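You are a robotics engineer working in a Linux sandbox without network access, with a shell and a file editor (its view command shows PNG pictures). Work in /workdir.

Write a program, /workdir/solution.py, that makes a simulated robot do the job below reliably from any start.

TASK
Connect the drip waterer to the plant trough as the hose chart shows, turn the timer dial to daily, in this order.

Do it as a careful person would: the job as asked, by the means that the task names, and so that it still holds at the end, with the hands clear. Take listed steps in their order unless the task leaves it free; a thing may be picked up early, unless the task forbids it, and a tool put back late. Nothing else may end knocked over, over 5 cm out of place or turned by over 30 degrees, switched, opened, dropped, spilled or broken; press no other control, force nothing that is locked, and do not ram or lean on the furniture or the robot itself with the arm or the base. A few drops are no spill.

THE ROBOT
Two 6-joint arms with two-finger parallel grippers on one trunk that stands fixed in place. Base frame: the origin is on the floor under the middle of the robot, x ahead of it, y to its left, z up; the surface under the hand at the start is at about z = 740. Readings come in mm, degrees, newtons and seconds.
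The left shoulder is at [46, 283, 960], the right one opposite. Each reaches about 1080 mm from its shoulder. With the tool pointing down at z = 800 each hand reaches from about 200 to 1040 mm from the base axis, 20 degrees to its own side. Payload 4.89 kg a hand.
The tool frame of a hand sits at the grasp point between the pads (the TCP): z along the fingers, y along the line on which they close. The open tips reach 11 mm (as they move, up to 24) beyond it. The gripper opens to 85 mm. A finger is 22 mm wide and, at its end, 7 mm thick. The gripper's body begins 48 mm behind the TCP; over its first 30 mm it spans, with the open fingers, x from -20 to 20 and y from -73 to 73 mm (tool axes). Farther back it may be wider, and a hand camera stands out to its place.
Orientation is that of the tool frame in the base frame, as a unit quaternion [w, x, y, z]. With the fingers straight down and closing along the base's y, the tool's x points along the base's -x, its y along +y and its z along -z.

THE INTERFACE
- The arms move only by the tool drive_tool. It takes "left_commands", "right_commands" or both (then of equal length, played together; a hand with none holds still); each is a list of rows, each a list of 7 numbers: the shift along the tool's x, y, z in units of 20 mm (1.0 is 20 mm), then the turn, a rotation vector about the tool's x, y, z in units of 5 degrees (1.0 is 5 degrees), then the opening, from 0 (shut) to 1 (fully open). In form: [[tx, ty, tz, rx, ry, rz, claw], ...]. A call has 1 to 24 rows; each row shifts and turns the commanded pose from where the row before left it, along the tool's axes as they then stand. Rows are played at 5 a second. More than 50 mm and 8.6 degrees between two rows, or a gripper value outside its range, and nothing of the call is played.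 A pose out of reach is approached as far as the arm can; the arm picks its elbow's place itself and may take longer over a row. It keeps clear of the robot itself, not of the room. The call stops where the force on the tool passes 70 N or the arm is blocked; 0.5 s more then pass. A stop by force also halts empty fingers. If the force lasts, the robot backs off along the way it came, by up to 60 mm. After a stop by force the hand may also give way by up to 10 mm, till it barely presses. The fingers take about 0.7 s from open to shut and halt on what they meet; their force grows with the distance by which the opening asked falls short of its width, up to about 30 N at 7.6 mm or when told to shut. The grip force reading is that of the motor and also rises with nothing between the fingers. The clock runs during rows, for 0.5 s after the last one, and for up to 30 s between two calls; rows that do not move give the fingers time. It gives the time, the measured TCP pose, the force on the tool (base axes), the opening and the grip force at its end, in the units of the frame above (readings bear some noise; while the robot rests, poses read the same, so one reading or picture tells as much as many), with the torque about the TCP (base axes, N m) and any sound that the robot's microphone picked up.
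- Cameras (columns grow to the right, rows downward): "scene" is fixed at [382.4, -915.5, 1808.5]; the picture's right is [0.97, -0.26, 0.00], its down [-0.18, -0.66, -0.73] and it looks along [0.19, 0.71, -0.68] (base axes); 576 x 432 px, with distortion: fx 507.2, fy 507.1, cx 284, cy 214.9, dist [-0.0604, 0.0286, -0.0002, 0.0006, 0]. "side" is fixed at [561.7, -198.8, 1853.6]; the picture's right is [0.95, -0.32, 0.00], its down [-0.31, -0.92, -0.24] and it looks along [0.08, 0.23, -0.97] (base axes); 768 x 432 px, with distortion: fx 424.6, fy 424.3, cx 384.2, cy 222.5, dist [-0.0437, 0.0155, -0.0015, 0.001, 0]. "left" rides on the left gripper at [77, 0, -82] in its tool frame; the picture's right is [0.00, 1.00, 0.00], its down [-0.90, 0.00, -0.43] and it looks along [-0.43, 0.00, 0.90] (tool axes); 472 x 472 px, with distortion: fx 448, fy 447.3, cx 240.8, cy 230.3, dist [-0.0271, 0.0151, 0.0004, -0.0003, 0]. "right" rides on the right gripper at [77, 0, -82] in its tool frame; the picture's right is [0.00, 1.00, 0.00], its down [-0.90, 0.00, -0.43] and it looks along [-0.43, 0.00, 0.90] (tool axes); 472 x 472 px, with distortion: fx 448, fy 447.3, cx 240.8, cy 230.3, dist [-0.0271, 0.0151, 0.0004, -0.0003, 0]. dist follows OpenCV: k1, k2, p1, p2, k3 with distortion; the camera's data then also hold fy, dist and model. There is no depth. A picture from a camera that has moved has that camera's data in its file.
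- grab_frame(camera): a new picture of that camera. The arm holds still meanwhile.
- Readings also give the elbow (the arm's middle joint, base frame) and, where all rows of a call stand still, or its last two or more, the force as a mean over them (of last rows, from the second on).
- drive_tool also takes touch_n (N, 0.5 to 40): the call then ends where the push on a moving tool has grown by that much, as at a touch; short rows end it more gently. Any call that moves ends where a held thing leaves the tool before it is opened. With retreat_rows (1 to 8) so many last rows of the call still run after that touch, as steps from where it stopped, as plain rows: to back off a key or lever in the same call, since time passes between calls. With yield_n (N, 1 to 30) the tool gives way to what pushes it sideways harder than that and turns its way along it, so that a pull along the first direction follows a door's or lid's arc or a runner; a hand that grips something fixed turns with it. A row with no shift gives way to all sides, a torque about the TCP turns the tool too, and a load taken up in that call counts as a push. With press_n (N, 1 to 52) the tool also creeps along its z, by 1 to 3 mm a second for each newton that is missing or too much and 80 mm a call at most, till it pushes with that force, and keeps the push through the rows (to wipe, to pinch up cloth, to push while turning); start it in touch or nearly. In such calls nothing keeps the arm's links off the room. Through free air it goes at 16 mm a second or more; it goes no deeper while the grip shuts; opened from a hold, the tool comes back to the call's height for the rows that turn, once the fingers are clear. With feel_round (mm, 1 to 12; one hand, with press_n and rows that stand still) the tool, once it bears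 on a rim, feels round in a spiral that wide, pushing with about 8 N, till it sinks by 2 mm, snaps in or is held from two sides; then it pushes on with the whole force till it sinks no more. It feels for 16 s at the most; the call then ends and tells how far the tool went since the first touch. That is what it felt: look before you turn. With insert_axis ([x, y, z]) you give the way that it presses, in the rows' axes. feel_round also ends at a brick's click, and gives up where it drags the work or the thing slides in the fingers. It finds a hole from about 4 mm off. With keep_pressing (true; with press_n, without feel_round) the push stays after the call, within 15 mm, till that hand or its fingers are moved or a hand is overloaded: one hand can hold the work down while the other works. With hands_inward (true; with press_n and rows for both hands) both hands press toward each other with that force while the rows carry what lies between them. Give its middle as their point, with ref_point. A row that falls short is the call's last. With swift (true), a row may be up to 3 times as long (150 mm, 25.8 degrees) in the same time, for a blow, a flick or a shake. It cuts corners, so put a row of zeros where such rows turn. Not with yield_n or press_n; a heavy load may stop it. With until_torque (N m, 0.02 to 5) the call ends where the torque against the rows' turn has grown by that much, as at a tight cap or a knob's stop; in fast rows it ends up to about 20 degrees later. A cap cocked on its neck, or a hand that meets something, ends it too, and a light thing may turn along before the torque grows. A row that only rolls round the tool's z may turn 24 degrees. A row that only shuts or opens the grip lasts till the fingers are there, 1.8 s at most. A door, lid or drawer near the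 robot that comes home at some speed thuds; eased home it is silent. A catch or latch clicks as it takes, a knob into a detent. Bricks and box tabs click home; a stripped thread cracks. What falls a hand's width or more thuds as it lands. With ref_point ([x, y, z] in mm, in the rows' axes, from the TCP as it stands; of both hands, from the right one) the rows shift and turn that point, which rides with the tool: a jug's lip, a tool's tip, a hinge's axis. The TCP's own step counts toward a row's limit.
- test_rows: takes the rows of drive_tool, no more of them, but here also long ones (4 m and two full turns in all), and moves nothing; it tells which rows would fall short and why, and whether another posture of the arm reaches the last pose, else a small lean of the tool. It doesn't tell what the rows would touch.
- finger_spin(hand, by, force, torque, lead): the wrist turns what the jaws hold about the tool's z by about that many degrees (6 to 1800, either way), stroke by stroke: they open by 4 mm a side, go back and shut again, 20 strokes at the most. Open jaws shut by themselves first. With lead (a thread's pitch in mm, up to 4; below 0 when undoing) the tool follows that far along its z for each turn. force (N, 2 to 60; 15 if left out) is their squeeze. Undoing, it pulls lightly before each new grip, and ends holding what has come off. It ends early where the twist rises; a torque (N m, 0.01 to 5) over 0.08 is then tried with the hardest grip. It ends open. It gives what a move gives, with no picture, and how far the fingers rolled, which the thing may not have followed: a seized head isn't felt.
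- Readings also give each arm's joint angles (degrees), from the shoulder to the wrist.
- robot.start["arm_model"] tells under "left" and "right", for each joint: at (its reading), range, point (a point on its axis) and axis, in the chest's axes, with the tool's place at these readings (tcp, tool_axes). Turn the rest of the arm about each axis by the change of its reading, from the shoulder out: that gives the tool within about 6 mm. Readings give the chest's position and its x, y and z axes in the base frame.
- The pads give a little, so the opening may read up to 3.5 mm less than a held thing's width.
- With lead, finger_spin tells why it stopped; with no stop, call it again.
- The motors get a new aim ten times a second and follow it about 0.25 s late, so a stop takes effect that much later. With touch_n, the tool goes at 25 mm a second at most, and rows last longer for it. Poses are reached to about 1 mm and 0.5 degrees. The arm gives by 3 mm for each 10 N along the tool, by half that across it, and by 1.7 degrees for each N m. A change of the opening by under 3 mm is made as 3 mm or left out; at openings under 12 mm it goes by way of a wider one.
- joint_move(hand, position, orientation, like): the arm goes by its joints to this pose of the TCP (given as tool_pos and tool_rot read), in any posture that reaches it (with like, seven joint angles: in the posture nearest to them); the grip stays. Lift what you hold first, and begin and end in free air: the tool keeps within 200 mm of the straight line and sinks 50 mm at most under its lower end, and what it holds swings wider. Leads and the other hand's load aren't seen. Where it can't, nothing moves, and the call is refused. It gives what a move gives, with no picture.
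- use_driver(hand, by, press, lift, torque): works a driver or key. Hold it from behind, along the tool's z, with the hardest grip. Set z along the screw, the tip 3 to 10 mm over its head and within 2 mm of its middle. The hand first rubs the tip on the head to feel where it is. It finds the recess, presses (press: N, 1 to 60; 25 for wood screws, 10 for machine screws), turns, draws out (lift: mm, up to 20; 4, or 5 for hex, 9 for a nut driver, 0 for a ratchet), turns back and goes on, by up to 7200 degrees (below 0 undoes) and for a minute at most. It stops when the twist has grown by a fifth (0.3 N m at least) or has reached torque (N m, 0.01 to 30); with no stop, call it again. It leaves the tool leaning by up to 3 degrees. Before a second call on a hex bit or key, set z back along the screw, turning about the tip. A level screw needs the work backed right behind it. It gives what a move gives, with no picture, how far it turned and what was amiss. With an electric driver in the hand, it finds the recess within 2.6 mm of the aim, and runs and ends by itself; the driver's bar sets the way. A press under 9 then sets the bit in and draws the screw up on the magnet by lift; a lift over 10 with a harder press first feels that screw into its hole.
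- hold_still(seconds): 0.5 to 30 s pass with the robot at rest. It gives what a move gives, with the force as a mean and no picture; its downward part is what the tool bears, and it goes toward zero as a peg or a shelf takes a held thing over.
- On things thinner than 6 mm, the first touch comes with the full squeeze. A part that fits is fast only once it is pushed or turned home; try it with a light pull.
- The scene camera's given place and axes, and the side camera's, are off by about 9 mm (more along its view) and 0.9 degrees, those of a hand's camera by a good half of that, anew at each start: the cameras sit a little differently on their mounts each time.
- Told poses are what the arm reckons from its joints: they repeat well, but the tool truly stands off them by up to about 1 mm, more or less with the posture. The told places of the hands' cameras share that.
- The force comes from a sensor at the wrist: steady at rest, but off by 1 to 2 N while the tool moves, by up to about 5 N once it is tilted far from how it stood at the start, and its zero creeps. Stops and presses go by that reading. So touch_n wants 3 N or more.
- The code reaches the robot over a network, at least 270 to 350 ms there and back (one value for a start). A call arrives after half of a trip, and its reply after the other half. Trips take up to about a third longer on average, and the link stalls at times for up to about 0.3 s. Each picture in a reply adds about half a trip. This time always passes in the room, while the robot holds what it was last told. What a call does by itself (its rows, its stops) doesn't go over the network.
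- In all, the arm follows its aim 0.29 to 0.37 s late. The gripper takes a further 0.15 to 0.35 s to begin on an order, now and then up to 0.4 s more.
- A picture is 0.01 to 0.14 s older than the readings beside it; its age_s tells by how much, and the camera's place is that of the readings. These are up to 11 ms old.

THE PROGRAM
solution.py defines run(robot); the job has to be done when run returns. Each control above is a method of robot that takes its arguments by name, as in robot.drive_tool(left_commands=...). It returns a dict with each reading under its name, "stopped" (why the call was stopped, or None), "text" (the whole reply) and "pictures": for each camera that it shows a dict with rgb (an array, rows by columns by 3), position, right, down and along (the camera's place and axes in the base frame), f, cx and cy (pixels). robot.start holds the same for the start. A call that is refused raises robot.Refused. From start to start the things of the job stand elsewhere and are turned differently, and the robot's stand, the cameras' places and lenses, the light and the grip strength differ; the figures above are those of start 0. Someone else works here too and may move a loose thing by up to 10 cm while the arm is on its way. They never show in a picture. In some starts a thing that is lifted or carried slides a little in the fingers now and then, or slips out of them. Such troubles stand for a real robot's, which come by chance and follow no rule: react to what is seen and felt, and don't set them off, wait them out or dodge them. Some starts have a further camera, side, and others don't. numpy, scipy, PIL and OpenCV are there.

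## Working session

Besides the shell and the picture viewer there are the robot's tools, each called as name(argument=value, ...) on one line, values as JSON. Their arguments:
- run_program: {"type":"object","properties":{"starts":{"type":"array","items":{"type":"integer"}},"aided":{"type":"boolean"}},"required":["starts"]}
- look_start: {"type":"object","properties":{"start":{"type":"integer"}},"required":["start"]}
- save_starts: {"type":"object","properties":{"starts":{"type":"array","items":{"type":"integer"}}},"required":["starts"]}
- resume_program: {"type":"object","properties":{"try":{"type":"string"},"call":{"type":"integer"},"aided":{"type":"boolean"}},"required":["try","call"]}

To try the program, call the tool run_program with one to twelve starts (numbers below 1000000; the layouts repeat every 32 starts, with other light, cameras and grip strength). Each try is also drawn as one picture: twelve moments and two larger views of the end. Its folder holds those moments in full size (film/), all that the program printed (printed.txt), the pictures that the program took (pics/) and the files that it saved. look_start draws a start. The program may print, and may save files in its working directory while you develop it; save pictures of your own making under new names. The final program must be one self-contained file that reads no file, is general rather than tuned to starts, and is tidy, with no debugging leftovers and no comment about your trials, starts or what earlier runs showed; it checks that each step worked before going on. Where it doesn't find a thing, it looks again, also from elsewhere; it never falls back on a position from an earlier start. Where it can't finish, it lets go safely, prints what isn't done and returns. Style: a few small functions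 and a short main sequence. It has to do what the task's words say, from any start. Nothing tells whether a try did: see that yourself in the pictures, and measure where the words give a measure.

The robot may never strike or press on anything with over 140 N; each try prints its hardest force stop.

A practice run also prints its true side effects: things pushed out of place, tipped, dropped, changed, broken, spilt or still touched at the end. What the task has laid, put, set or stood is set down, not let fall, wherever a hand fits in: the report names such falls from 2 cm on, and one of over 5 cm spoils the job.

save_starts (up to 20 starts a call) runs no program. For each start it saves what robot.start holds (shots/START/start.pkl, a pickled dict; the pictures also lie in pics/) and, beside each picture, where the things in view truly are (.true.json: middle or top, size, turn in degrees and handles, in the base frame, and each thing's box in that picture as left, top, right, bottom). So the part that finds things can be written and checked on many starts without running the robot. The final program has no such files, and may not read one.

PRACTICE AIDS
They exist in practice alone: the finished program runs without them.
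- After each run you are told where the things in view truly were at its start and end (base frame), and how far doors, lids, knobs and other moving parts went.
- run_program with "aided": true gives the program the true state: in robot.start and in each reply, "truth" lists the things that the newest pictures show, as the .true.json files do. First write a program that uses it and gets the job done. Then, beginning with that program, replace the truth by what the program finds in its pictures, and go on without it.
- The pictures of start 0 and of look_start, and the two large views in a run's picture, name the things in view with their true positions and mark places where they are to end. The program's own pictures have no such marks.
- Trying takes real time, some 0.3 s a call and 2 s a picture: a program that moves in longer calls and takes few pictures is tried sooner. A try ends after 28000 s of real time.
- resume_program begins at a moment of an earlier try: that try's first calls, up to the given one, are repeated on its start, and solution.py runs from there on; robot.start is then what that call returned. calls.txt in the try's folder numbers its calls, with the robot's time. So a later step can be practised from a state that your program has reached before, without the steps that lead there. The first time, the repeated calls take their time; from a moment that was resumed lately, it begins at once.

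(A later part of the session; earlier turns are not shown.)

```bash
cd /workdir && cat main.py
```

```text
"""Connects the drip waterer to the plant trough as the hose chart shows, then sets the timer to daily.

Lengths are in mm and angles in degrees. A hand's pose is [x, y, z, heading, tilt]: the point between
its finger tips, the level direction it faces (its camera trails behind) and how far the fingers lean
that way. Things on the bench have the axes ahead, left and up.
"""
import itertools
from dataclasses import dataclass, field

import cv2
import numpy as np
from scipy.optimize import least_squares
from scipy.spatial import cKDTree
from scipy.spatial.transform import Rotation

CHART = {"yellow": ("LOW", "IVY"), "red": ("MID", "FERN"), "blue": ("HIGH", "MOSS")}
PORTS = {"LOW": 60.0, "MID": 0.0, "HIGH": -60.0, "FERN": 95.0, "MOSS": 0.0, "IVY": -95.0}  # left of the middle
PAINTS = {"red": (-1, 9, 0.40), "yellow": (47, 8, 0.42), "blue": (222, 12, 0.38),
          "green": (139, 15, 0.22), "clay": (17, 7, 0.30)}  # hue, its tolerance, least saturation

BENCH = 740.0
PORT_HEIGHT = 38.0
DIAL = np.array([42.0, 24.0, 149.0])  # top of the dial's bar, from the foot of the waterer's face
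RADIUS = 7.5  # of a connector's body
NOSE_TIP, BODY_FRONT = 24.5, 12.5  # ahead of a connector's middle
HOSE_RADIUS = 3.2
TIP = 24.0  # finger tips beyond the TCP
WIDE, NARROW = 85.0, 25.0  # openings for looking and for reaching down
CARRY = BENCH + 51.0  # tips pass over plugged connectors
SAFE = BENCH + 185.0  # tips pass over the waterer and the plants
UP = np.array([0.0, 0.0, 1.0])


class Trouble(Exception):
    """A step did not work out."""


# ---------------------------------------------------------------- geometry

def axes_of(heading):
    return Rotation.from_euler("z", heading, degrees=True).as_matrix()


def tool_axes(poses):
    poses = np.asarray(poses, float)
    return Rotation.from_euler("ZY", np.stack([poses[..., 3], 180 - poses[..., 4]], -1), degrees=True).as_matrix()


def bearing(vector):
    return np.degrees(np.arctan2(vector[1], vector[0]))


def wrap(angle, about=0.0, period=360.0):
    return (angle - about + period / 2) % period - period / 2 + about


def shifted(pose, ahead=0.0, left=0.0, up=0.0):
    return np.r_[pose[:3] + axes_of(pose[3]) @ [ahead, left, up], pose[3:]]


def at_height(pose, z):
    return np.r_[pose[:2], z, pose[3:]]


def steps_along(path, stride, swing):
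    """The poses after the first of a path, cut into steps of at most this length and turn."""
    steps = []
    for a, b in zip(path, path[1:]):
        count = int(np.ceil(max(np.linalg.norm((b - a)[:3]) / stride, np.linalg.norm((b - a)[3:]) / swing, 1)))
        steps += list(np.linspace(a, b, count + 1)[1:])
    return np.array(steps)


def corners(box):
    return np.array(list(itertools.product(*box)), float)


def box_distance(points, box):
    box = np.asarray(box, float)
    beyond = np.maximum(box[:, 0] - points, points - box[:, 1])
    return np.linalg.norm(np.maximum(beyond, 0), axis=-1) + np.minimum(beyond.max(-1), 0)


def prism(*sections):
    """Corners of an eight-sided bar along the first axis, from (place, half width) pairs."""
    angles = np.radians(np.arange(22.5, 360, 45))
    ring = np.c_[np.zeros(8), np.cos(angles), np.sin(angles)] / np.cos(angles[0])
    return np.vstack([ring * half + [place, 0, 0] for place, half in sections])


def gripper_shell():
    """Points on the narrowly opened gripper and its camera, from the finger tips, in tool axes."""
    pad = NARROW / 2
    profiles = [[(11, pad + 7, 0), (11, pad + 14, -7), (11, pad + 14, -36), (15, pad + 31, -44), (12, 69, -92),
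                 (12, 69, -104), (27, 30, -126), (27, 30, -230)],
                [(11, pad, 0), (18, 20, -62), (20, 20, -104), (38, 0, -126), (38, 0, -230)]]
    shell = [np.linspace(a, b, 6) * [x, y, 1] for line in profiles for a, b in zip(line, line[1:])
             for x in (1, -1) for y in (1, -1)]
    return np.vstack(shell + [corners([(-56, -44), (-16, 16), (-150, -108)]),
                              corners([(66, 88, 100), (-17, 17), (-140, -110)])])


CONNECTOR = (prism((-14.5, 6.0), (-13.0, RADIUS), (BODY_FRONT, RADIUS)), prism((-24.5, 3.6), (-14.0, 4.4)))
SHELL = gripper_shell()


@dataclass
class Device:
    """The waterer or the trough. Its origin is the foot of the middle of the face with the ports."""
    name: str
    paint: str
    painted: list  # boxes whose outline shows the paint
    solids: list  # boxes to keep clear of
    ports: dict  # hose colour: port name
    place: np.ndarray = None  # x, y, heading
    outward: float = 1.0  # 1 if it stands left of the other device, else -1
    clicked: set = field(default_factory=set)

    def world(self, points, place=None):
        x, y, heading = self.place if place is None else place
        return np.asarray(points, float) @ axes_of(heading).T + [x, y, BENCH]

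    def local(self, points):
        return (points - self.world([0, 0, 0])) @ axes_of(self.place[2])

    def port(self, colour, out=0.0, place=None):
        return self.world([-out, PORTS[self.ports[colour]], PORT_HEIGHT], place)

    def distance(self, points):
        plugs = [[(-60, 0), PORTS[self.ports[colour]] + np.array([-8, 8]), (0, 46)] for colour in self.clicked]
        local = self.local(points)
        return np.min([box_distance(local, box) for box in self.solids + plugs], axis=0)


def make_devices():
    waterer = Device("waterer", "green", [[(0, 110), (-100, 100), (128, 130)]],
                     [[(0, 110), (-100, 100), (-50, 130)], [(21, 63), (3, 45), (0, 150)]],
                     {colour: names[0] for colour, names in CHART.items()})
    trough = Device("trough", "clay", [[(0, 110), (-150, 150), (0, 85)], [(-3, 113), (-153, 153), (85, 95)]],
                    [[(-3, 113), (-153, 153), (-50, 96)], [(12, 113), (-150, 150), (0, 151)]],
                    {colour: names[1] for colour, names in CHART.items()})
    return waterer, trough


def clearance(poses, devices):
    """The least distance of the gripper from the devices over these poses."""
    poses = np.atleast_2d(poses)
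    points = (tool_axes(poses) @ SHELL.T).transpose(0, 2, 1) + poses[:, None, :3]
    return min(device.distance(points).min() for device in devices)


def finger_room(pose, obstacles):
    """The distance of the nearest obstacle point from the patch of bench that the fingers need."""
    local = ((obstacles - pose[:3]) @ axes_of(pose[3]))[:, :2]
    return box_distance(local, [(-12, 12), (-NARROW / 2 - 9, NARROW / 2 + 9)]).min(initial=100.0)


# ---------------------------------------------------------------- seeing

class View:
    """A picture with its camera, corrected by the camera's error on its mount."""

    def __init__(self, picture, mount=np.zeros(6), opening=None):
        self.picture, self.opening = picture, opening
        told = np.array([picture["right"], picture["down"], picture["along"]], float)
        self.place = np.asarray(picture["position"], float) + mount[:3] @ told
        self.axes = Rotation.from_rotvec(mount[3:], degrees=True).as_matrix() @ told
        self.focal = np.array([picture["f"], picture.get("fy", picture["f"])], float)
        self.centre = np.array([picture["cx"], picture["cy"]], float)
        self.distortion = np.asarray(picture.get("dist", np.zeros(5)), float)
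        self.hsv = None

    def project(self, points):
        seen = (np.asarray(points, float) - self.place) @ self.axes.T
        x, y = np.moveaxis(np.clip(seen[..., :2] / np.maximum(seen[..., 2:], 1.0), -4, 4), -1, 0)
        k1, k2, p1, p2, k3 = self.distortion
        r2 = np.minimum(x * x + y * y, 1.5)
        scale = 1 + r2 * (k1 + r2 * (k2 + r2 * k3))
        return np.stack([x * scale + 2 * p1 * x * y + p2 * (r2 + 2 * x * x),
                         y * scale + 2 * p2 * x * y + p1 * (r2 + 2 * y * y)], -1) * self.focal + self.centre

    def cast(self, pixels, z):
        """Where the pixels' rays meet the level plane at this height."""
        flat = (np.asarray(pixels, float).reshape(-1, 1, 2) - self.centre) / self.focal
        if not len(flat):
            return np.zeros((0, 3))
        flat = cv2.undistortPoints(flat, np.eye(3), self.distortion).reshape(-1, 2)
        rays = np.c_[flat, np.ones(len(flat))] @ self.axes
        return self.place + rays * ((z - self.place[2]) / np.minimum(rays[:, 2:], -1e-3))

    def mask(self, paint, saturation=None):
        """Pixels of this paint, after balancing the light on the picture's grey parts."""
        if self.hsv is None:
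            rgb = cv2.GaussianBlur(self.picture["rgb"].astype(np.float32), (0, 0), 0.6) + 1
            top = rgb.max(2)
            grey = rgb[(np.ptp(rgb, axis=2) < 0.27 * top) & (top > 60) & (top < 250)]
            cast = 3 * np.median(grey / grey.sum(1, keepdims=True), axis=0) if len(grey) else np.ones(3)
            self.hsv = cv2.cvtColor((rgb / cast / 255).astype(np.float32), cv2.COLOR_RGB2HSV)
        hue, tolerance, least = PAINTS[paint]
        return ((np.abs(wrap(self.hsv[..., 0] - hue)) < tolerance) & (self.hsv[..., 1] > (saturation or least))
                & (self.hsv[..., 2] > 0.1)).astype(np.uint8)

    def shows(self, pixels, margin=3):
        """Which pixels lie within the picture and off the hand's own fingers."""
        column, row = np.moveaxis(np.asarray(pixels, float), -1, 0)
        rows, columns = self.picture["rgb"].shape[:2]
        inside = (np.minimum(column, row) >= margin) & (column < columns - margin) & (row < rows - margin)
        if self.opening is None:
            return inside
        gap = 3.3 * self.opening / 2 - 25 + np.maximum(row - 400, 0) * 0.5 * (self.opening > 60)
        return inside & ((row < (285 if self.opening > 60 else 255)) | (np.abs(column - self.centre[0]) < gap))

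    def covered(self, points):
        """The mask of the convex outline of these points."""
        mask = np.zeros(self.picture["rgb"].shape[:2], np.uint8)
        return cv2.fillConvexPoly(mask, cv2.convexHull(np.round(self.project(points)).astype(np.int32)), 1)

    def sample(self, points):
        """The brightness at a grid of points."""
        pixels = self.project(points).astype(np.float32)
        return cv2.remap(self.picture["rgb"].astype(np.float32).mean(2), pixels, None, cv2.INTER_LINEAR)


def beyond_outline(pixels, vertices):
    """The pixels' signed distance from the convex outline of the vertices."""
    hull = vertices[cv2.convexHull(vertices.astype(np.float32), returnPoints=False).ravel()]
    edges = np.roll(hull, -1, axis=0) - hull
    normals = edges[:, ::-1] * [1, -1] / np.maximum(np.linalg.norm(edges, axis=1, keepdims=True), 1e-9)
    return (pixels @ normals.T - (hull * normals).sum(1)).max(1)


def fit_outline(view, edge, solids, start, spread):
    """Fits the outline of solids(values) to a mask's edge pixels, gently held to the start by the spread.

    Returns the values and which of the pixels agree with them."""
    def misfit(values):
        return np.min([beyond_outline(edge, view.project(solid)) for solid in solids(values)], axis=0) + 0.5

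    def residuals(change, scale):
        error = misfit(start + change * spread)
        return np.r_[np.sign(error) * scale * np.sqrt(np.log1p((error / scale) ** 2)) / 2, change]

    change = np.zeros(len(start))
    for scale in (8.0, 1.2):
        change = least_squares(residuals, change, args=(scale,), max_nfev=40, xtol=1e-4, ftol=1e-4).x
    return start + change * spread, np.abs(misfit(start + change * spread)) < 2.5


def blobs(mask, least):
    """The edge pixels of the mask's blobs of at least this area, the largest first."""
    contours = cv2.findContours(mask, cv2.RETR_EXTERNAL, cv2.CHAIN_APPROX_NONE)[0]
    contours = sorted((c for c in contours if cv2.contourArea(c) >= least), key=cv2.contourArea, reverse=True)
    return [contour[:, 0].astype(float) for contour in contours]


def paint_blobs(view, device):
    return blobs(cv2.morphologyEx(view.mask(device.paint), cv2.MORPH_OPEN, np.ones((2, 2), np.uint8)), 60)


def footprint(view, edge, device):
    """The middle and the area of a blob, taken to lie at the height of the device's paint."""
    z = BENCH + np.mean([box[2] for box in device.painted])
    moments = cv2.moments(cv2.convexHull(view.cast(edge, z)[:, :2].astype(np.float32)))
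    area = max(moments["m00"], 1e-6)
    return np.array([moments["m10"], moments["m01"]]) / area, area


def likely_spots(views, device):
    """Places within reach where the pictures show the device's paint, the best match in size first."""
    size = np.prod(np.ptp(device.painted[-1], axis=1)[:2]) * (1 + np.ptp(np.array(device.painted)[:, 2]) / 200)
    spots = [footprint(view, edge, device) for view in views for edge in paint_blobs(view, device)]
    spots = [(abs(np.log(area / size)), spot) for spot, area in spots if spot[0] > 300 and np.hypot(*spot) < 1200]
    return [spot for misfit, spot in sorted(spots, key=lambda item: item[0]) if misfit < 2]


def locate_device(view, device):
    """Updates the device's place from its outline; false where the picture does not bear it out."""
    edges = paint_blobs(view, device)
    if not edges:
        return False
    edge = edges[0][(beyond_outline(edges[0], edges[0]) > -1.5) & view.shows(edges[0])]
    if len(edge) < 150:
        return False
    shape = np.vstack([corners(box) for box in device.painted])
    middle = footprint(view, edges[0], device)[0]
    headings = device.place[2] + np.array([0, -35, 35])
    for start in [device.place] + [np.r_[middle - 55 * axes_of(h)[:2, 0], h] for h in headings]:
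        place, agree = fit_outline(view, edge, lambda p: [device.world(shape, p)], start, np.array([30.0, 30.0, 15.0]))
        if agree.mean() > 0.75:
            print('   locate', device.name, place.round(1), 'moved', (place - device.place).round(1), round(agree.mean(), 2), len(edge))  #D
            device.place = place
            return True
    print('   locate FAILED', device.name, round(agree.mean(), 2))  #D
    return False


def find_hole(view, device, colour, reach):
    """The pixel of a port's open hole within reach of its expected place, or None."""
    grain, half = 0.4, 18
    span = np.arange(-half - int(reach / grain), half + int(reach / grain) + 1) * grain
    face = np.stack(np.meshgrid(span, span), -1) @ axes_of(device.place[2])[:, 1:].T + device.port(colour)
    patch = view.sample(face)
    radius = np.hypot(*np.mgrid[-half:half + 1, -half:half + 1]) * grain
    match = cv2.matchTemplate(patch, np.clip((radius - 3.0) / 1.5, 0, 1).astype(np.float32), cv2.TM_CCOEFF_NORMED)
    row, column = np.unravel_index(np.argmax(match), match.shape)
    found = patch[row:row + 2 * half + 1, column:column + 2 * half + 1]
    dark, light = found[radius < 2].mean(), np.median(found[(radius > 5.5) & (radius < 7)])
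    print('   hole', device.ports[colour], round(float(match.max()), 2), round(float(dark / light), 2), span[[column + half, row + half]].round(1))  #D
    if match.max() < 0.75 or dark > 0.65 * light:
        return None
    weight = np.clip(0.75 * light + 0.25 * dark - found, 0, 0.5 * (light - dark)) * (radius < 5.5)
< truncated lines 313-644 >
...s() if name != colour])


# ---------------------------------------------------------------- plugging

def grasp_pose(place, tilt, about):
    """The pose in which the lowest corner of the fingers meets the bench beside a thing at (x, y, heading)."""
    return np.r_[place[:2], BENCH + 11 * abs(np.sin(np.radians(tilt))), wrap(place[2], about), tilt]


def connector_grasp(end, tilt, about):
    return shifted(grasp_pose(end, tilt, about), -2.5)


def carry_path(grasp, colour, device, devices):
    """A clear way for the held connector from its grasp to a point before its port, or None."""
    lifted = at_height(grasp, CARRY)
    before = np.r_[device.port(colour, 90)[:2], CARRY, device.place[2], grasp[4]]
    back = np.r_[axes_of(bench_heading(devices))[:, 0], 0, 0]
    for detour in (0, 40, 80, 130):
        path = [lifted, lifted - detour * back, before - max(detour - 80, 0) * back, before]
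        steps = steps_along(path, 15.0, 8.0)
        noses = np.array([shifted(step, NOSE_TIP + 3)[:3] for step in steps])
        gaps = [min(clearance(step, devices), *(d.distance(nose + 12 * UP) for d in devices))
                for step, nose in zip(steps, noses)]
        if min(gaps) > min(12.0, gaps[0] - 1):
            return path if detour else [lifted, before]
    return None


def plan_plug(hands, hoses, colour, device, devices):
    """The hand and grasp with which this hose's loose end can be plugged in as it lies, or None."""
    end = hoses[colour].end
    if end is None:
        return None
    for hand, tilt in itertools.product(hands_for(hands, (end + device.place) / 2), (15.0, 25.0)):
        grasp = connector_grasp(end, tilt, device.place[2])
        room, gap = finger_room(grasp, other_hoses(hoses, colour)), clearance(grasp, devices)
        print('   plan', colour, hand.side, grasp.round(), 'room', round(room, 1), 'gap', round(gap, 1))  #D
        path = room > 1 and gap > 8 and carry_path(grasp, colour, device, devices)
        if path and hand.strain(grasp) < 450:
            clear_for(hand, hands, grasp)
            home = np.r_[device.port(colour, -5), device.place[2], tilt]
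            if hand.reaches(*hand.way_to(shifted(grasp, 10, up=-5)), *path, home, shifted(home, -40, up=150)):
                return hand, grasp
    return None


def look_closely(hand, pose, colour, devices):
    """Hovers over a grasp; returns the picture, the mask of this hose and the points of the others."""
    hand.opening = NARROW
    hand.move(*hand.way_to(shifted(pose, up=60)))
    view = hand.look()
    others = np.vstack([hose_points(view, bench_mask(view, name, devices)) for name in CHART if name != colour])
    return view, bench_mask(view, colour, devices), others


def pinch(hand, grasp, width):
    """Takes what lies on the bench between the fingers; returns the height at which they touched down."""
    touched = hand.touch_down(grasp)
    if touched > grasp[2] + 3.5:
        raise Trouble("the fingers came down on something")
    held = hand.grip(0.0)
    print('   pinch: touched', round(touched - grasp[2], 1), 'width', held)  #D
    if not width - 3.5 < held < width + 2:
        raise Trouble("the grasp missed")
    return touched


def pick_connector(hand, grasp, colour, devices):
    """Takes a connector after a close look at it; returns how it sits in the fingers."""
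    view, mask, others = look_closely(hand, grasp, colour, devices)
    ends = [connector_grasp(end, grasp[4], grasp[3]) for end in find_connectors(view, mask)]
    ends = [end for end in ends if np.hypot(*(end - grasp)[:2]) < 20 and abs(end[3] - grasp[3]) < 25]
    if not ends or finger_room(ends[0], others) < -1 or clearance(ends[0], devices) < 4:
        raise Trouble(f"the {colour} connector does not lie free where it was seen")
    print('   close look', (ends[0] - grasp).round(1), 'room', round(finger_room(ends[0], others), 1))  #D
    pinch(hand, ends[0], 2 * RADIUS)
    pose = hand.pose()
    ahead = 2.5 + (ends[0] - pose)[:3] @ axes_of(pose[3])[:, 0]
    return held_connector(hand.look(), pose, colour, np.array([ahead, 0, BENCH + RADIUS - pose[2], 0]),
                          (0.5, 0.5, 0.15, 1.0))


def aim(hand, seat, colour, device, gap):
    """Looks at the port and the held connector, and brings its nose to this gap before the hole."""
    view, pose = hand.look(), hand.pose()
    seat = held_connector(view, pose, colour, seat, (0.3, 0.3, 0.3, 1.5))
    pixel = find_hole(view, device, colour, 9.0)
    if pixel is None:
        raise Trouble(f"the {device.ports[colour]} port is not where it was seen")
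    device.place[:2] += (view.cast(pixel, BENCH + PORT_HEIGHT)[0] - device.port(colour))[:2]
    if abs(seat[3]) > 9 or seat[0] < -1.5:
        raise Trouble(f"the {colour} connector has slid too far in the fingers")
    target = np.r_[device.port(colour, gap + NOSE_TIP), device.place[2], pose[4] - seat[3]]
    level = np.r_[Rotation.from_euler("y", seat[3], degrees=True).apply(seat[:3] * [1, 0, 1]), 0]
    hand.move(shifted(target, -level[0], 0, -level[2]), stride=15.0)
    return level + [0, seat[1], 0, 0]


def push_home(hand, seat, colour, device):
    """Feels the nose into the hole and pushes till the connector clicks."""
    ahead = axes_of(device.place[2])[:, 0]
    for force, feel in ((20, {"feel_round": 4}), (26, {}), (30, {"feel_round": 3})):
        hand.drive(hand.still(3 if feel else 10), press_n=force, insert_axis=(ahead @ hand.axes()).tolist(), **feel)
        short = -device.local(shifted(hand.pose(), seat[0] + BODY_FRONT)[:3])[0]
        print('   PUSH', colour, device.name, force, 'short', round(short, 1), hand.reading.get('heard'), (device.local(shifted(hand.pose(), *seat[:3] * [1, 0, 1])[:3]) - device.local(device.port(colour))).round(1))  #D
        if "heard" in hand.reading and short < 3:
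            return
        if short > 8:
            break
    raise Trouble(f"the {colour} connector did not click into the {device.name}")


def plug(hand, grasp, colour, device, devices):
    seat = pick_connector(hand, grasp, colour, devices)
    path = carry_path(hand.pose(), colour, device, devices)
    if path is None:
        raise Trouble(f"there is no clear way to the {device.ports[colour]} port")
    hand.move(*path, stride=20.0, swing=6.0)
    for gap in (16.0, 3.0):
        seat = aim(hand, seat, colour, device, gap)
    push_home(hand, seat, colour, device)
    device.clicked.add(colour)
    hand.grip(NARROW)
    hand.move(shifted(hand.pose(), -15, up=45), stride=15.0)


def let_go(hand, devices):
    """Sets down what the hand holds, clear of the devices, and lifts the open fingers."""
    if hand.opening == 0:
        pose = hand.pose()
        if hand["grip_width"] > 2 and pose[2] > BENCH + 12:
            places = [shifted(pose, -back) for back in range(0, 130, 10)]
            pose = next((p for p in places if clearance(shifted(at_height(p, BENCH), 20), devices) > 20), pose)
            hand.move(pose, stride=8.0)
            low = grasp_pose(pose[[0, 1, 3]], pose[4], pose[3])
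            hand.drive(hand.rows(steps_along([hand.pose(), shifted(low, up=1.5)], 3.0, 7.0)), touch_n=4)
        hand.grip(NARROW)
    hand.move(hand.way_to(hand.pose())[0], stride=25.0)


# ---------------------------------------------------------------- freeing an end that can't be grasped

def hose_at(points, near):
    """The middle of the hose nearest to a point, as (x, y, heading)."""
    tree = cKDTree(points)
    middle = points[tree.query(np.r_[near[:2], points[0, 2]])[1]]
    for _ in range(2):
        piece = points[tree.query_ball_point(middle, 12.0)]
        middle = piece.mean(0)
    return np.r_[middle[:2], bearing(np.linalg.svd(piece - middle, full_matrices=False)[2][0])]


def hose_grasps(hose, end, others, devices):
    """Free places to take a hose, the nearest to its end first."""
    distance = np.hypot(*(hose.points - end)[:, :2].T)
    for along in range(45, 400, 12):
        ring = hose.points[np.abs(distance - along) < 2]
        if len(ring) < 5:
            continue
        place = hose_at(hose.points, ring[np.argmin(np.abs(ring - np.median(ring, axis=0)).sum(1))])
        for turn, tilt in ((0, 0), (180, 0)):
            grasp = grasp_pose(place + [0, 0, turn], tilt, bench_heading(devices))
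            if finger_room(grasp, others) > 2 and clearance(grasp, devices) > 8:
                yield grasp


def best_shift(hands, grasp, end, others, colour, device, devices):
    """Where to lay the grasped hose so that its end comes to lie free, within reach and turned to the port."""
    heading, best = bench_heading(devices), (-np.inf, None)
    depth = -((end - device.place) * [1, 1, 0] @ axes_of(heading))[0]
    for ahead, aside, turn in itertools.product(range(-120, 121, 20), range(-120, 21, 20), (-30, -15, 0, 15, 30)):
        laid = grasp + np.r_[axes_of(heading) @ [ahead, aside * device.outward, 0], turn, 0]
        moved = np.r_[(laid[:3] + axes_of(turn) @ np.r_[(end - grasp[:3])[:2], 0])[:2], end[2] + turn]
        after = connector_grasp(moved, 15.0, heading)
        out = -((moved - device.place) * [1, 1, 0] @ axes_of(heading))[0]
        score = (3 * min(finger_room(after, others), 20) + min(finger_room(laid, others), 5)
                 - max(min(hand.strain(after) for hand in hands) - 240, 0) - max(out - max(depth - 30, 190), 0)
                 - 0.5 * max(abs(after[3] - heading) - 80, 0) - 0.15 * np.hypot(ahead, aside) - 0.1 * abs(turn))
        if score + 70 > best[0] and np.hypot(ahead, aside) > 25 and clearance(laid, devices) > 8:
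            best = max(best, (score + 2 * min(clearance(after, devices), 35), laid), key=lambda item: item[0])
    return best[1]


def free_end(hands, hoses, colour, device, devices):
    """Takes a hose near its end and lays that end where it can be grasped."""
    hose, others, end = hoses[colour], other_hoses(hoses, colour), hoses[colour].end
    if len(hose.points) < 100:
        raise Trouble(f"the {colour} hose was not found")
    if end is None:
        heading = bench_heading(devices) + 90 * device.outward
        end = hose_at(hose.points, hose.points[np.argmax(hose.points @ axes_of(heading)[:, 0])])
        end[2] = wrap(end[2], heading, 180.0)
    for grasp in hose_grasps(hose, end, others, devices):
        laid = best_shift(hands, grasp, end, others, colour, device, devices)
        for hand in hands_for(hands, grasp):
            if laid is None or hand.strain(grasp) > 350:
                continue
            clear_for(hand, hands, grasp)
            if hand.reaches(*hand.way_to(shifted(grasp, up=-5)), laid, shifted(laid, up=150)):
                print('   SHIFT', colour, hand.side, grasp.round(), laid.round(), 'end', end.round())  #D
                return shift_hose(hand, grasp, laid, colour, devices)
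    raise Trouble(f"the {colour} hose can't be taken anywhere")


def shift_hose(hand, grasp, laid, colour, devices):
    view, mask, others = look_closely(hand, grasp, colour, devices)
    points = hose_points(view, mask)
    if len(points) < 100:
        raise Trouble(f"the {colour} hose is not where it was seen")
    place = hose_at(points, grasp)
    seen = np.r_[place[:2], grasp[2], wrap(place[2], grasp[3], 180.0), grasp[4]]
    if np.hypot(*(seen - grasp)[:2]) > 15 or finger_room(seen, others) < -1 or clearance(seen, devices) < 4:
        raise Trouble(f"the {colour} hose does not lie free where it was seen")
    pinch(hand, seen, 2 * HOSE_RADIUS)
    hand.move(shifted(seen, up=25), shifted(laid, up=25), stride=15.0, swing=5.0)
    let_go(hand, devices)


# ---------------------------------------------------------------- the job

def connect_next(hands, hoses, device, devices, attempt):
    """Plugs in one loose end, inner ports first, or else lays one where it can be grasped."""
    waiting = sorted(set(CHART) - device.clicked, key=lambda colour: PORTS[device.ports[colour]] * device.outward)
    for colour in waiting:
        plan = plan_plug(hands, hoses, colour, device, devices)
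        if plan:
            return plug(*plan, colour, device, devices)
    return free_end(hands, hoses, waiting[attempt % len(waiting)], device, devices)


def connect(hands, device, devices):
    """Plugs the three hoses into one device, looking afresh before each step and after the last."""
    for attempt in range(14):
        try:
            print('SURVEY', device.name, attempt, device.clicked, max(h.reading['clock'] for h in hands))  #D
            hoses = survey(hands, device, devices)
            if len(device.clicked) == len(CHART):
                return
            connect_next(hands, hoses, device, devices, attempt)
        except Trouble as trouble:
            print(f"Trying again: {trouble}.")
            for hand in hands:
                let_go(hand, devices)
    raise Trouble(f"not all hoses are in the {device.name}")


def look_at_dial(hands, waterer):
    view = look_down(hands, waterer.world(DIAL + [-45, -20, 0]), waterer.place[2], -15.0, 400.0)
    if not locate_device(view, waterer):
        raise Trouble("the waterer's top is not in sight")
    return dial_setting(view, waterer)


def set_dial(hands, waterer, devices, wanted=90.0):
    """Turns the dial by its bar till its mark points to DAILY, a quarter turn clockwise from OFF."""
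    for _ in range(4):
        top, setting = look_at_dial(hands, waterer)
        if abs(setting - wanted) < 6:
            return
        for hand, turn in itertools.product(hands_for(hands, top), (90, -90)):
            grasp = np.r_[top - 11 * UP, waterer.place[2] + turn - setting, 0]
            turned = grasp - [0, 0, 0, wanted - setting, 0]
            clear_for(hand, hands, top)
            if hand.reaches(*hand.way_to(grasp), turned):
                break
        else:
            raise Trouble("the dial is out of reach")
        hand.opening = NARROW + 5
        hand.move(*hand.way_to(shifted(grasp, up=20)))
        hand.move(grasp, stride=4.0, touch_n=6)
        width = hand.grip(0.0)
        print('   dial width', width, hand['wrist_force'])  #D
        if width > 5:
            hand.move(turned, swing=5.0)
        print('   turned', hand['wrist_force'], hand['ft_torque'])  #D
        hand.grip(NARROW + 5)
        let_go(hand, devices)
    raise Trouble("the dial is not at DAILY")


def run(robot):
    hands = [Hand(robot, "left"), Hand(robot, "right")]
    devices = waterer, trough = make_devices()
    try:
        find_devices(robot, hands, devices)
        for hand in hands:
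            calibrate(hand, hands, max(devices, key=lambda device: device.place[1] * hand.base[1]), devices)
        for device in (waterer, trough, waterer):
            connect(hands, device, devices)
        set_dial(hands, waterer, devices)
        print("Done: the three hoses are connected and the timer is at daily.")
    except Trouble as trouble:
        print(f"Not done: {trouble}.")
    for hand in hands:
        let_go(hand, devices)
```

```bash
cd /workdir && ls; ls tools runs; cat tools/test_static.py; cat tools/cam.py; cat tools/mont.py
```

```text
main.py
pics
runs
shots
solution.py
start0
tools
view
runs:
003_start19
004_start16
005_start16

tools:
base.py
cam.py
colstat.py
mont.py
summ.py
test_static.py
import sys,glob,json,pickle,io,contextlib; sys.path.insert(0,'.')
from main import *
np.set_printoptions(precision=1,suppress=True,linewidth=170)
for s in range(32):
    d=pickle.load(open(f'shots/{s}/start.pkl','rb'))
    T={}
    for f in glob.glob(f'shots/{s}/pics/*.true.json'):
        for t in json.load(open(f))['things']: T[(t['name'],tuple(t['centre']))]=t
    devs=make_devices()
    V=[View(p) for k,p in d['pictures'].items() if k!='side']
    sp=[likely_spots(V,x) for x in devs]
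    dial=[k[1] for k in T if k[0]=='timer dial'][0]
    line=f"{s} W {sp[0][0]-dial[:2]} n{len(sp[0])} T {sp[1][0]} n{len(sp[1])}"
    a,b=sp[0][0],sp[1][0]; hd=wrap(bearing(a-b)+90,bearing(a+b),180.)
    for x,p in zip(devs,(a,b)): x.place=np.r_[p-55*axes_of(hd)[:2,0],hd]
    buf=io.StringIO()
    with contextlib.redirect_stdout(buf):
      for cn,x in zip(('left','right'),devs):
        v=View(d['pictures'][cn],opening=85); ok=locate_device(v,x); line+=f" | {x.name} {ok} {x.world([55,0,0])[:2]} {x.place[2]-90:.0f}"
      for cn in('left','right'):
        v=View(d['pictures'][cn],opening=85)
        for c in CHART:
            for e in find_connectors(v,bench_mask(v,c,devs)):
                k=min((k for k in T if k[0]==c+' connector'),key=lambda k:np.hypot(*(e[:2]-k[1][:2])))
                h=[t for kk,t in T.items() if kk[0]==c+' hose'][0]; cor=min(h['corners'],key=lambda p:np.hypot(p[0]-k[1][0],p[1]-k[1][1]))
                line+=f" {c[0]}({np.hypot(*(e[:2]-k[1][:2])):.0f},{wrap(e[2]-bearing(np.array(k[1])-cor)):.0f})"
    n=sum('box' in t and 'conn' in t['name'] for cn in('left','right') for t in json.load(open(f'shots/{s}/pics/000_{cn}.true.json'))['things'])
    print(line,'of',n)
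import numpy as np, cv2, pickle, json
def unit(v): return np.asarray(v,float)/np.linalg.norm(v)
class Cam:
    def __init__(s,p):
        s.rgb=p['rgb']; s.pos=np.array(p['position'],float)
        s.R=np.array([p['right'],p['down'],p['along']],float)
        s.K=np.array([[p['f'],0,p['cx']],[0,p.get('fy',p['f']),p['cy']],[0,0,1.]]); s.dist=np.array(p.get('dist',np.zeros(5)),float)
    def rays(s,px):
        n=cv2.undistortPoints(np.asarray(px,float).reshape(-1,1,2),s.K,s.dist).reshape(-1,2)
        d=np.c_[n,np.ones(len(n))]@s.R
        return d/np.linalg.norm(d,axis=1,keepdims=True)
    def hit(s,px,p0,n):
        d=s.rays(px); t=((np.asarray(p0)-s.pos)@n)/(d@n)
        return s.pos+d*t[:,None]
    def proj(s,P):
        P=np.asarray(P,float); c=(P-s.pos)@s.R.T
        x,y=c[...,0]/c[...,2],c[...,1]/c[...,2]; r2=x*x+y*y; k1,k2,p1,p2,k3=s.dist
        g=1+k1*r2+k2*r2*r2+k3*r2**3
        return np.stack([s.K[0,0]*(x*g+2*p1*x*y+p2*(r2+2*x*x))+s.K[0,2],s.K[1,1]*(y*g+p1*(r2+2*y*y)+2*p2*x*y)+s.K[1,2]],-1)
def load(f,c=None):
    r=pickle.load(open(f,'rb')); c=c or list(r['pictures'])[0]
    return Cam(r['pictures'][c]),r
def loadpic(f):
    p=json.load(open(f.replace('.png','.json'))); p['rgb']=cv2.imread(f)[...,::-1].copy()
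    return Cam(p)
def tri(cams,pxs):
    A=np.zeros((3,3));b=np.zeros(3)
    for c,p in zip(cams,pxs):
        d=c.rays([p])[0]; M=np.eye(3)-np.outer(d,d); A+=M;b+=M@c.pos
    X=np.linalg.solve(A,b)
    return X,[np.round(c.proj(X)-p,1) for c,p in zip(cams,pxs)]
def ortho(c,o,ex,ey,w,h,res):
    gx,gy=np.meshgrid((np.arange(int(w/res))+.5)*res-w/2,(np.arange(int(h/res))+.5)*res-h/2)
    m=c.proj(np.asarray(o)+gx[...,None]*ex+gy[...,None]*ey).astype(np.float32)
    return cv2.remap(c.rgb,m[...,0],m[...,1],cv2.INTER_CUBIC)
import sys, cv2, numpy as np
def mont(files,out,cols=3,scale=1.0,label=True):
    ims=[cv2.imread(f) for f in files]
    ims=[cv2.resize(i,None,fx=scale,fy=scale,interpolation=cv2.INTER_CUBIC if scale>1 else cv2.INTER_AREA) for i in ims]
    h=max(i.shape[0] for i in ims); w=max(i.shape[1] for i in ims)
    rows=(len(ims)+cols-1)//cols
    M=np.zeros((rows*h,cols*w,3),np.uint8)
    for k,i in enumerate(ims):
        if label: cv2.putText(i,'/'.join(files[k].split('/')[-3:]).replace('pics/','').replace('.png',''),(3,12),0,0.4,(255,0,255),1)
        M[k//cols*h:k//cols*h+i.shape[0],k%cols*w:k%cols*w+i.shape[1]]=i
    cv2.imwrite(out,M)
if __name__=='__main__':
    mont(sys.argv[4:],sys.argv[1],int(sys.argv[2]),float(sys.argv[3]))
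```

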